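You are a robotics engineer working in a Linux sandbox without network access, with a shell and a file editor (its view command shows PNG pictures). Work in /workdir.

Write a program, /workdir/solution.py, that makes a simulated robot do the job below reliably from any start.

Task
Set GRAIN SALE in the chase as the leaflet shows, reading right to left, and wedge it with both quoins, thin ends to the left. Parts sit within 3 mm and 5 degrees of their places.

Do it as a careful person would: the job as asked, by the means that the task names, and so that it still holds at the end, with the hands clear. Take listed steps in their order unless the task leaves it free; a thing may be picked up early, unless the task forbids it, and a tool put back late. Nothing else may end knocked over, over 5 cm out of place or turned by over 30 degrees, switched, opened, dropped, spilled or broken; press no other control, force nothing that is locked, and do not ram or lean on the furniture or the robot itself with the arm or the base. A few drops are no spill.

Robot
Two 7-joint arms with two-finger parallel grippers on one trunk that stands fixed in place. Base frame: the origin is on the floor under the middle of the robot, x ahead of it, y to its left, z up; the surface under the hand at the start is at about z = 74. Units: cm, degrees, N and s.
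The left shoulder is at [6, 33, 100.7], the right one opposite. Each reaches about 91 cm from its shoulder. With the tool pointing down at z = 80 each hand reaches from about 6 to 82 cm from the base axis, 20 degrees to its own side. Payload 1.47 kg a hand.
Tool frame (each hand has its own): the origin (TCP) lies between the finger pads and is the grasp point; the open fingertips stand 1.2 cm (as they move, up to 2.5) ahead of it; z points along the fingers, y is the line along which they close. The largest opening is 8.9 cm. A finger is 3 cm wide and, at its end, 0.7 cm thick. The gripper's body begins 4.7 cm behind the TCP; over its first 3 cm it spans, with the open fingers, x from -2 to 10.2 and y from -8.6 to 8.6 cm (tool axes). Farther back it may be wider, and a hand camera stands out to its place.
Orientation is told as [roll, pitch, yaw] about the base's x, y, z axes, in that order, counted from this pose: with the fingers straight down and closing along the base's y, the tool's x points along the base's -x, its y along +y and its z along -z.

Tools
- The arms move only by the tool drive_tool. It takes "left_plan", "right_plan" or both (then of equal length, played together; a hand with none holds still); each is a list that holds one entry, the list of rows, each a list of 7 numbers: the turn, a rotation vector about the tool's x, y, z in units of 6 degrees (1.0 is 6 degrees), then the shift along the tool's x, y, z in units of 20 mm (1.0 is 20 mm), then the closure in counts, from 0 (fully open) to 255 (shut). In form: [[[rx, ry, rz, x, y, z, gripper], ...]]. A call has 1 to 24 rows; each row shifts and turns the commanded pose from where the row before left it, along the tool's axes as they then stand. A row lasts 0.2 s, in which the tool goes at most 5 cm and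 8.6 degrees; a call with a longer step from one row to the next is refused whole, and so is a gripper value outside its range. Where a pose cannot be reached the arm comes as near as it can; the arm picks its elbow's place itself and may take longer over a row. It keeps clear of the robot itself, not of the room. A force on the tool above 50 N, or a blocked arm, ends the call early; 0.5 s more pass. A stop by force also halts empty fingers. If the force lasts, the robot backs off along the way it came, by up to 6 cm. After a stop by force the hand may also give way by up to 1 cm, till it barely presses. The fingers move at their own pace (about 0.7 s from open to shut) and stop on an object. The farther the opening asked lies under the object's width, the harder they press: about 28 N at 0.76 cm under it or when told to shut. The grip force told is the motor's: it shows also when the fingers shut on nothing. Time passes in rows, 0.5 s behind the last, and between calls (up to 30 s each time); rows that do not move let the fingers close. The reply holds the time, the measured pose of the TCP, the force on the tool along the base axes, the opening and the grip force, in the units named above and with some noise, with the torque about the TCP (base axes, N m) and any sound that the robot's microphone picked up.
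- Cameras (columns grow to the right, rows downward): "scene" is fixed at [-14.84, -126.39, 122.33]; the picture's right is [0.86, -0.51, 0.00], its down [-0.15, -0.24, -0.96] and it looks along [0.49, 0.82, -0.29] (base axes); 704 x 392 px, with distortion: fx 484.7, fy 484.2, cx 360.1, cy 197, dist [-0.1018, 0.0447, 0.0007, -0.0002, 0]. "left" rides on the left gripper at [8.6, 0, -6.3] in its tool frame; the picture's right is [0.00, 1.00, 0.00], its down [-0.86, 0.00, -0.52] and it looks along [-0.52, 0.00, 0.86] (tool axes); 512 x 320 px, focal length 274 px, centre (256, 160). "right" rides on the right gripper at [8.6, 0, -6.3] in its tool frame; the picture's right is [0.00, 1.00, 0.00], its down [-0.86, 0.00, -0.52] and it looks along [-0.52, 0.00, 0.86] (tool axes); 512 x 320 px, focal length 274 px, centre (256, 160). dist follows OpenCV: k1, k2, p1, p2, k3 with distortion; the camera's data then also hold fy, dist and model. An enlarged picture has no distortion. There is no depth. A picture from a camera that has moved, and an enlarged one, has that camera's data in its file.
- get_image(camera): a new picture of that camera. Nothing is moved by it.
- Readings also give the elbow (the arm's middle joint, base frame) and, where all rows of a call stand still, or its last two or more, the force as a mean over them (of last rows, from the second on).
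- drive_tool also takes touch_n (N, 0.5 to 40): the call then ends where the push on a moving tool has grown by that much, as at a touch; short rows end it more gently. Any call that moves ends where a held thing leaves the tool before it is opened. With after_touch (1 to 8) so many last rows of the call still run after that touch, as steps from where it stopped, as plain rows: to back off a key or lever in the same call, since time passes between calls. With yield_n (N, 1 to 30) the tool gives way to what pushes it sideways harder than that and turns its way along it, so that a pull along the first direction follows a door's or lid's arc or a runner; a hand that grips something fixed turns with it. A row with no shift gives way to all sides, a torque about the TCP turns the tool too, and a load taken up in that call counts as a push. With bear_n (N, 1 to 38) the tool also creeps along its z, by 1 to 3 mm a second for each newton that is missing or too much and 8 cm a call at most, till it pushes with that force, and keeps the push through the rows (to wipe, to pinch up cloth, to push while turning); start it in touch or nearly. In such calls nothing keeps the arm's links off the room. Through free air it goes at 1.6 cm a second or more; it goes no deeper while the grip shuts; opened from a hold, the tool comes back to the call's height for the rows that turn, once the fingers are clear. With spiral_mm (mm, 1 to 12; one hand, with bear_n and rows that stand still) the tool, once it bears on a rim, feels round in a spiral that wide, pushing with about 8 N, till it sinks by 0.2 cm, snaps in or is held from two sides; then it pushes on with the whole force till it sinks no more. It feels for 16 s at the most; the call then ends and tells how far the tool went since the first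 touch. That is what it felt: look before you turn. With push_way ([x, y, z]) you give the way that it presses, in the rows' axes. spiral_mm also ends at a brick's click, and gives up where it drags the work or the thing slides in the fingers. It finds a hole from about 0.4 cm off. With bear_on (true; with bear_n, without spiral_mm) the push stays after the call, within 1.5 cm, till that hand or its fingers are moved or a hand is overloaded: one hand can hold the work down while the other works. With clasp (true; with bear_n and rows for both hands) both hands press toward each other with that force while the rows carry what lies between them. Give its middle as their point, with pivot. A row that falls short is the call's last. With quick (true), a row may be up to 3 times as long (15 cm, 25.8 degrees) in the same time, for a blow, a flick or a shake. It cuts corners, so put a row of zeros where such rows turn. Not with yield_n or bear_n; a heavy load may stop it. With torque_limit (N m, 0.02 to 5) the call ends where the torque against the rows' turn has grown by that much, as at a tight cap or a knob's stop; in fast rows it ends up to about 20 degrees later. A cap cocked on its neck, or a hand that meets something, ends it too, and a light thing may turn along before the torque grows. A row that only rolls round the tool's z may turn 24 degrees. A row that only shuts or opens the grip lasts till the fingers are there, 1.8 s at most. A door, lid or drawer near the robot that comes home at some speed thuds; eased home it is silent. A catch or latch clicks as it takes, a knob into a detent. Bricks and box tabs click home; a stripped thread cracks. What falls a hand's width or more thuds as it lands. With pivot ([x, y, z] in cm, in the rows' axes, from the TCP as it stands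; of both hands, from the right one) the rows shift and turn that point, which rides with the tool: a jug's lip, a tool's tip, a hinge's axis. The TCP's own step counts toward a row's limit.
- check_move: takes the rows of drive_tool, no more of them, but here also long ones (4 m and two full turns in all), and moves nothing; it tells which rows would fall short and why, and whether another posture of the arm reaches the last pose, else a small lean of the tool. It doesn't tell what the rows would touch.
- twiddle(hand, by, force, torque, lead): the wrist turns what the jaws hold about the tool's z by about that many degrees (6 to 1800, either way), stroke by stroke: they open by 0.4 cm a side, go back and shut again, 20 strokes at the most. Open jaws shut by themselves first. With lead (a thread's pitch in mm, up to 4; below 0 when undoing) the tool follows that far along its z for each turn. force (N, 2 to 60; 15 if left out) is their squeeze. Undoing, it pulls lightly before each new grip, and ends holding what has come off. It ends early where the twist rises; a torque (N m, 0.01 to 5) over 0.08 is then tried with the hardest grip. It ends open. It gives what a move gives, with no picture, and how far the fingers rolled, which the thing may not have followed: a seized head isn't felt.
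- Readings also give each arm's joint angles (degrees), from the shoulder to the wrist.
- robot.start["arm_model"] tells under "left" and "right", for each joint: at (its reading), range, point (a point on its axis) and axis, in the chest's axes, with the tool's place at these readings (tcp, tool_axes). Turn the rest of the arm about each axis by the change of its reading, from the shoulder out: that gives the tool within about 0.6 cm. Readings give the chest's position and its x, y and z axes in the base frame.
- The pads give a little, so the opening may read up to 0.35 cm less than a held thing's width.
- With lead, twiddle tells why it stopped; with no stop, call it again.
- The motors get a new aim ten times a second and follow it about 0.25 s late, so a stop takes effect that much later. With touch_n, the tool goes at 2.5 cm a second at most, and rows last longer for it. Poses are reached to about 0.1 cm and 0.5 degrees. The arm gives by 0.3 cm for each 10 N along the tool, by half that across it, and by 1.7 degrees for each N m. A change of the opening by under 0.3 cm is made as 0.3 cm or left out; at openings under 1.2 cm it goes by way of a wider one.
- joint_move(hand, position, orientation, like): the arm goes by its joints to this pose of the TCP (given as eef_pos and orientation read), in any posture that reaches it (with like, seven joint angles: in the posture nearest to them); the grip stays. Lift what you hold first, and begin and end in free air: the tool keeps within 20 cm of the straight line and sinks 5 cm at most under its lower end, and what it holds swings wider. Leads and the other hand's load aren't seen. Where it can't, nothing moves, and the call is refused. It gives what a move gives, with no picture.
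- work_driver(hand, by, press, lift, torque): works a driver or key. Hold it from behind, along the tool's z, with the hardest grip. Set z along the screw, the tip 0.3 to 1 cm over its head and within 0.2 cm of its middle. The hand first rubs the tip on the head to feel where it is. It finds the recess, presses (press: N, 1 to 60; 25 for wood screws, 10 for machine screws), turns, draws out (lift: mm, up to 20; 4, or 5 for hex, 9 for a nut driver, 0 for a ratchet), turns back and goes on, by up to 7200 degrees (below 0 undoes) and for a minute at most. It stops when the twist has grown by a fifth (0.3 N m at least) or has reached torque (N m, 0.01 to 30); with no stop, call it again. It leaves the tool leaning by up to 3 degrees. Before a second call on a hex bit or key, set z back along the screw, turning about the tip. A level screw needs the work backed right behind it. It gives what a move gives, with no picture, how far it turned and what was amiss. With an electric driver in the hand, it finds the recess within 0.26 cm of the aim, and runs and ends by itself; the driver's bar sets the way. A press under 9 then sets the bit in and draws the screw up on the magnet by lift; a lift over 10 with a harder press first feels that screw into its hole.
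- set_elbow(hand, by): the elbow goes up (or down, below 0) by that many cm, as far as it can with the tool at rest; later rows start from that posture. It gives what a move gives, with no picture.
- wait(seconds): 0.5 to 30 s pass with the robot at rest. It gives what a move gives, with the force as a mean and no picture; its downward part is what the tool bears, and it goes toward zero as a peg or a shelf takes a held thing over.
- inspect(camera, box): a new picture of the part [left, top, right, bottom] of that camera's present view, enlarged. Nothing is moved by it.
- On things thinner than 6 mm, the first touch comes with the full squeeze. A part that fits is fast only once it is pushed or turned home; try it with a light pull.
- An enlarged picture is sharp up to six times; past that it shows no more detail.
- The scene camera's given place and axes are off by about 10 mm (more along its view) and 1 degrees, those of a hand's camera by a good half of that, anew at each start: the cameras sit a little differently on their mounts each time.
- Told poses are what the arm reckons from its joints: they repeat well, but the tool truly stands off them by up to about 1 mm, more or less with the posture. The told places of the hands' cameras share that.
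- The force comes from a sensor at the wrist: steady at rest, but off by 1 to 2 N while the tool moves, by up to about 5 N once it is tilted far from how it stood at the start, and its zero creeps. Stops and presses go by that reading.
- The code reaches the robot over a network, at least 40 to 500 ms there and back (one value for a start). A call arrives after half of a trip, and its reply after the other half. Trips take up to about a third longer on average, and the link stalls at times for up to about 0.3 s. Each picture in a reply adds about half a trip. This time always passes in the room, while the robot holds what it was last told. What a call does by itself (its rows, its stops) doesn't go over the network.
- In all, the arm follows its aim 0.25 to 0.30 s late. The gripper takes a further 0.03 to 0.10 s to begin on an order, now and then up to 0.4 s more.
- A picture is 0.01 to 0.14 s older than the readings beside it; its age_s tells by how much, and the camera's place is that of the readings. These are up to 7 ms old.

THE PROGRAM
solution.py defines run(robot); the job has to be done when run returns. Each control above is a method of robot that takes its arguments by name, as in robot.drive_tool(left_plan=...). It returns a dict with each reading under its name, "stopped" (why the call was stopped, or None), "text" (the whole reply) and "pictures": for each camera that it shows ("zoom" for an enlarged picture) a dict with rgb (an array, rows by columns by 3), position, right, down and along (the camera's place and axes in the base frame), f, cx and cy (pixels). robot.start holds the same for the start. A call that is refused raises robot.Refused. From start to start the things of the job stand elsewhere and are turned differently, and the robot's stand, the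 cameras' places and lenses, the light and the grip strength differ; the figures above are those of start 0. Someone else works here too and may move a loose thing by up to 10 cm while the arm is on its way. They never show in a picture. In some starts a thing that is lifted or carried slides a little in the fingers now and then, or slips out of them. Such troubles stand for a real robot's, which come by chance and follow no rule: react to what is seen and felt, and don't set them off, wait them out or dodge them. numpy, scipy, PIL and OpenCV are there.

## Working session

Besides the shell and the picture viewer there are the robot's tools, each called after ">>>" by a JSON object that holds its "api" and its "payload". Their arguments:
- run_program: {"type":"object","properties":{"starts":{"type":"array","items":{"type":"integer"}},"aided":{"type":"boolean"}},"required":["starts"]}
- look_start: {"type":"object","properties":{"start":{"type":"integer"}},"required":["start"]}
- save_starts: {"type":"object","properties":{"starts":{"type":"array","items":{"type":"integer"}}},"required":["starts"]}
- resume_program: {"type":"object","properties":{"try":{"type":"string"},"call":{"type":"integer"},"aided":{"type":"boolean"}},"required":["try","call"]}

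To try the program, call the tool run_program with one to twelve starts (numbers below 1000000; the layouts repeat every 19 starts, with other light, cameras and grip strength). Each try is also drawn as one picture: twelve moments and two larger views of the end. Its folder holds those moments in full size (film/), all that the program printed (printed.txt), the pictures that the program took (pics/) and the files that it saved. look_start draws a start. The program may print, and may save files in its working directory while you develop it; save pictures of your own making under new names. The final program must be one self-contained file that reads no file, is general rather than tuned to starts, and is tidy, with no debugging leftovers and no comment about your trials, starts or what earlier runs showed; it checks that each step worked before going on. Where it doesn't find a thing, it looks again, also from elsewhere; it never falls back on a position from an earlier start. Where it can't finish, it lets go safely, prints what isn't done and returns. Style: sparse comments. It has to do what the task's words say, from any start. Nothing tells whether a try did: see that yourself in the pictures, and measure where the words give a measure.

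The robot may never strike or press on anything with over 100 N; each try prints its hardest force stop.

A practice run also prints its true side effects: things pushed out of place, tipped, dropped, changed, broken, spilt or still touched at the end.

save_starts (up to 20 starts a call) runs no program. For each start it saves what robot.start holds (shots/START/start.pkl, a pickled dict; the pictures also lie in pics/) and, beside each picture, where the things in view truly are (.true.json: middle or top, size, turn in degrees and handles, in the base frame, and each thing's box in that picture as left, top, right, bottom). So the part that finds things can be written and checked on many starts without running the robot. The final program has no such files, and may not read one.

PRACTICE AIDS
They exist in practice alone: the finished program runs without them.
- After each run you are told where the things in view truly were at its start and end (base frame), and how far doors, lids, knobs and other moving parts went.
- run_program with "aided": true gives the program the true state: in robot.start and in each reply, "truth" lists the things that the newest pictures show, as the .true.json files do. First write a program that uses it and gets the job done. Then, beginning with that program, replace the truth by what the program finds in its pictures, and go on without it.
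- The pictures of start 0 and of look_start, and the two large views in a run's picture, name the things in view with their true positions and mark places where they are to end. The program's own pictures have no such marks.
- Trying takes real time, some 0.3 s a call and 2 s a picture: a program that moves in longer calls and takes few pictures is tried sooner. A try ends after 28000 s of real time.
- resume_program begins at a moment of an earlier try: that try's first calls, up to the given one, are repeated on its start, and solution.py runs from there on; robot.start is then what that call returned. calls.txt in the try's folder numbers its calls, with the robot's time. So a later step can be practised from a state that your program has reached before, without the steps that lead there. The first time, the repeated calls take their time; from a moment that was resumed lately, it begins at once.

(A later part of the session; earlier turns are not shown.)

View /tmp/a.png

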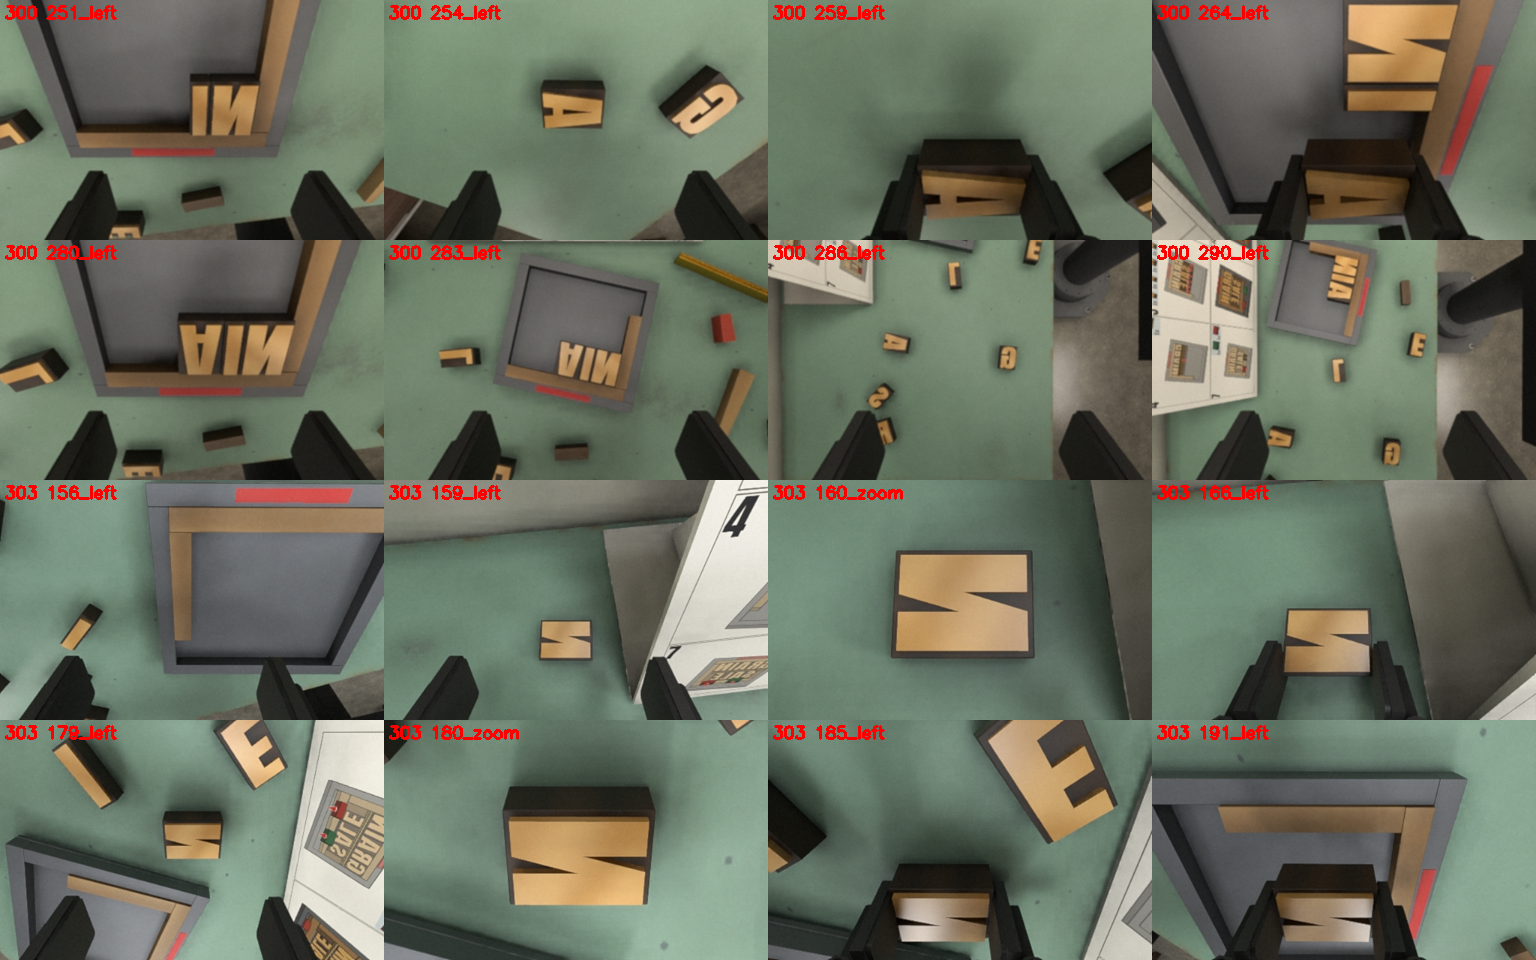

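```bash
cd /workdir; python3 - <<'EOF'
import glob, cv2, numpy as np, json
num = lambda p: int(p.split("/")[-1].split("_")[0])
rows = []
for d in sorted(glob.glob("runs/03[12]_start*")):
    calls = [l.split() for l in open(d + "/calls.txt") if l[0].isdigit()]
    pics = sorted(glob.glob(d + "/pics/*.png"), key=num); todo = [p for p in pics if num(p) > 0]
    # picture numbers count every call; walk both lists to find waits without a picture
    k, i, halts = 0, 0, []
    for j, c in enumerate(calls):
        k += 1; got = False
        while i < len(todo) and num(todo[i]) == k + 1: k += 1; i += 1; got = True
        if c[-1] == "wait" and not got: halts.append((j, i))
    for j, i in halts[::2]:
        print(d[-3:], calls[j][:2], [c[-1][0] for c in calls[j - 7:j]], "->", [c[-1][0] for c in calls[j + 1:j + 5]])
        if not any("zoom" in p for p in todo[i + 1:i + 3]) or True:
            t = []
            for p in todo[i - 1:i + 1]:
                im = cv2.resize(cv2.imread(p), (320, 200)); cv2.putText(im, d[-3:] + " " + p.split("/")[-1][:-4], (4, 18), 0, 0.55, (0, 0, 255), 2); t.append(im)
            rows.append(np.hstack(t))
if len(rows) % 2: rows.append(np.zeros_like(rows[0]))
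cv2.imwrite("/tmp/a.png", np.vstack([np.hstack(rows[i:i + 2]) for i in range(0, len(rows), 2)][:8]))
EOF
```

```text
300 ['3', '9.7'] [] -> ['g', 'j', 'w', 'g']Traceback (most recent call last):
  File "<stdin>", line 19, in <module>
    return _nx.concatenate(arrs, 1, dtype=dtype, casting=casting)
           ~~~~~~~~~~~~~~~^^^^^^^^^^^^^^^^^^^^^^^^^^^^^^^^^^^^^^^
ValueError: need at least one array to concatenate
```

View /tmp/a.png

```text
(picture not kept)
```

```bash
cd /workdir; python3 - <<'EOF'
import glob, cv2, numpy as np
num = lambda p: int(p.split("/")[-1].split("_")[0])
rows = []
for d in sorted(glob.glob("runs/03[12]_start*")):
    calls = [l.split() for l in open(d + "/calls.txt") if l[0].isdigit()]
    pics = [p for p in sorted(glob.glob(d + "/pics/*.png"), key=num) if num(p) > 0]
    halts = [j for j, (c, n) in enumerate(zip(calls, calls[1:])) if c[-1] == "wait" and n[-1] != "get_image"]
    for j in halts[::2]:
        i = sum(c[-1] in ("get_image", "inspect") for c in calls[:j])
        print(d[-3:], calls[j][:2], "".join(c[-1][0] for c in calls[j - 9:j]), "->", "".join(c[-1][0] for c in calls[j + 1:j + 9]))
        t = []
        for p in pics[i - 1:i + 1]:
            im = cv2.resize(cv2.imread(p), (320, 200)); cv2.putText(im, d[-3:] + " " + p.split("/")[-1][:-4], (4, 18), 0, 0.55, (0, 0, 255), 2); t.append(im)
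        rows.append(np.hstack(t))
if len(rows) % 2: rows.append(np.zeros_like(rows[0]))
cv2.imwrite("/tmp/c.png", np.vstack([np.hstack(rows[i:i + 2]) for i in range(0, len(rows), 2)][:8]))
EOF
```

```text
302 ['616', '1095.0'] gidddwgdd -> ddwjdwgd
304 ['69', '104.2'] wgdddwgdd -> ddwjdwgd
304 ['222', '351.3'] wgjwgdddd -> ddwjdwgj
304 ['622', '1040.5'] gidddwgdd -> ddwjdwgd
305 ['298', '609.9'] ddjdwgdds -> dwddswgd
306 ['66', '108.8'] gjjwgdddd -> ddwdsdwg
307 ['66', '108.1'] gjjwgdddd -> ddwdsdwg
308 ['312', '555.1'] dwgjwgddd -> ddwjdwgj
308 ['410', '735.8'] wgdddwgdd -> ddwjdwgd
309 ['184', '295.0'] wgdddwgdd -> ddwjdwgd
310 ['355', '630.4'] dwgjwgddd -> ddwjdwgj
312 ['371', '733.4'] wgjjwgddd -> ddwjdwgj
316 ['282', '436.0'] wgdddwgdd -> ddwjdwgd
316 ['382', '587.0'] ddjjwgddd -> ddwjdwgj
```

View /tmp/c.png

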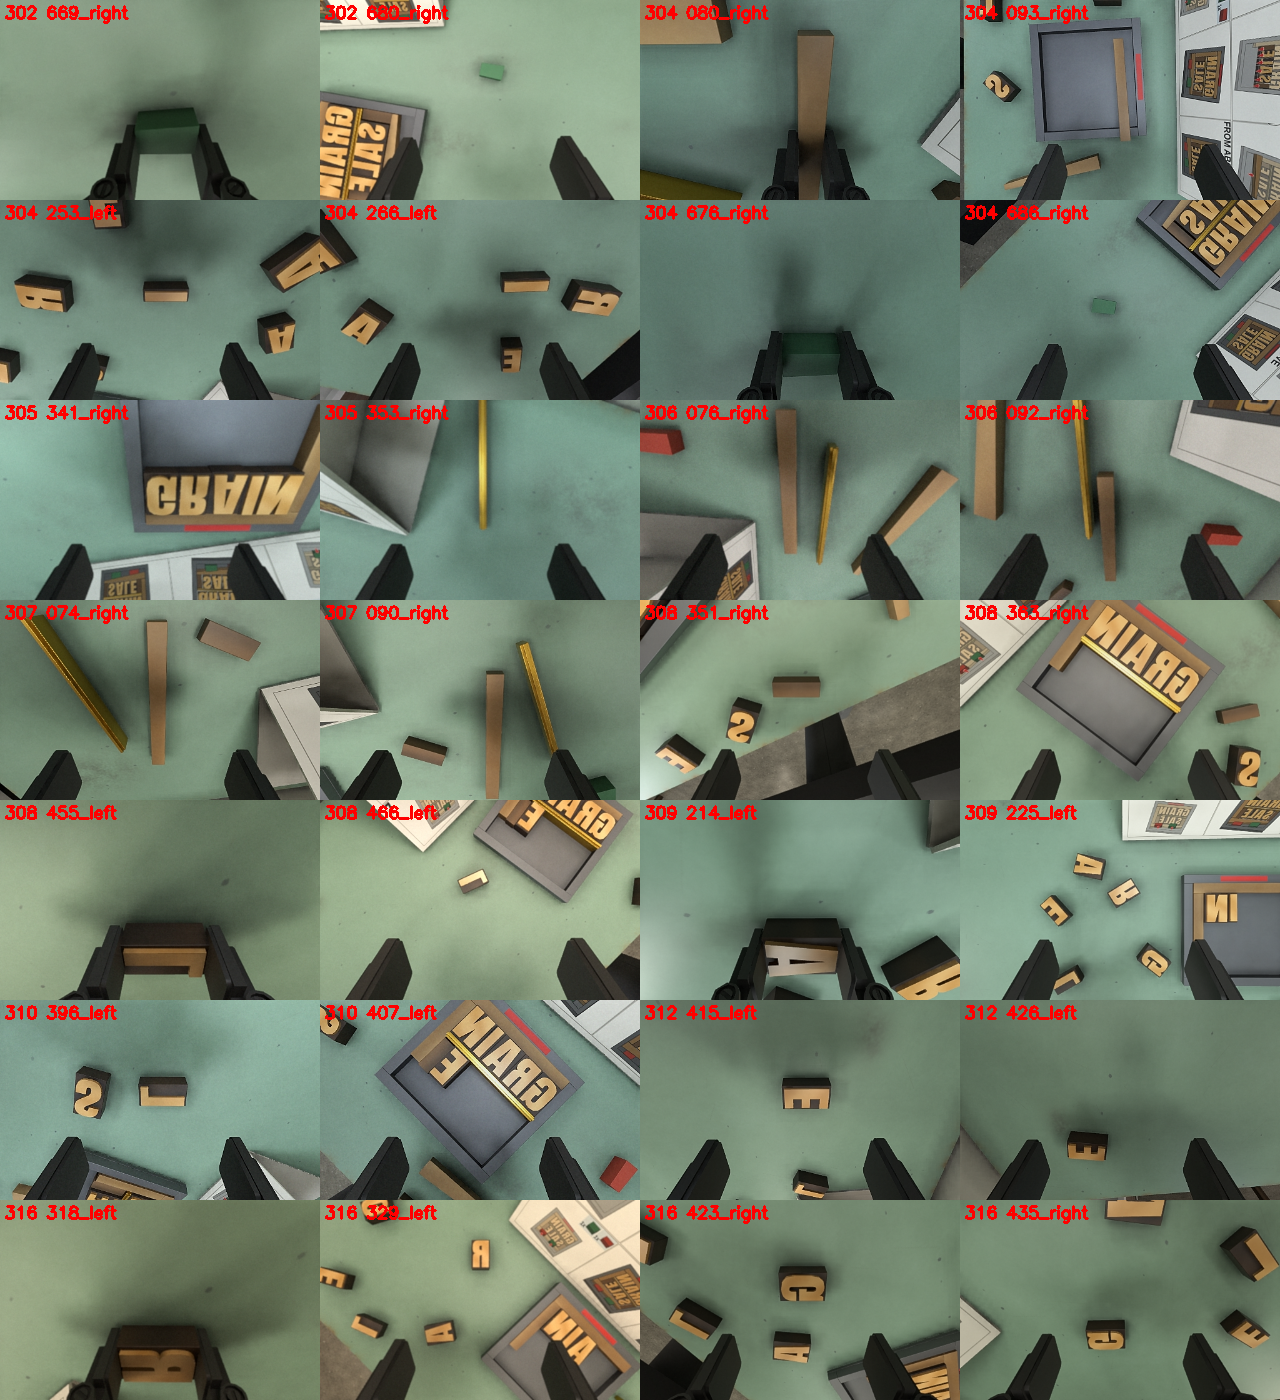

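```bash
cd /workdir; cmp solution.py runs/032_start318/solution.py && cmp solution.py runs/031_start300/solution.py && echo identical; python3 dev/lint.py; tail -14 solution.py
```

```text
identical
unread attrs set()
unused globals []
blank runs []
top defs w/o two blanks []


def run(robot):
    job = Job(robot)
    try:
        job.work()
        job.disturbed = True
        job.work()
    except Failed as failure:
        print("Stopped:", failure)
    finally:
        job.stand_down()
    undone = [step.name for step in job.steps if not job.home(step)]
    print("Not in place: " + ", ".join(undone) if undone else "All parts are in their places.")
```

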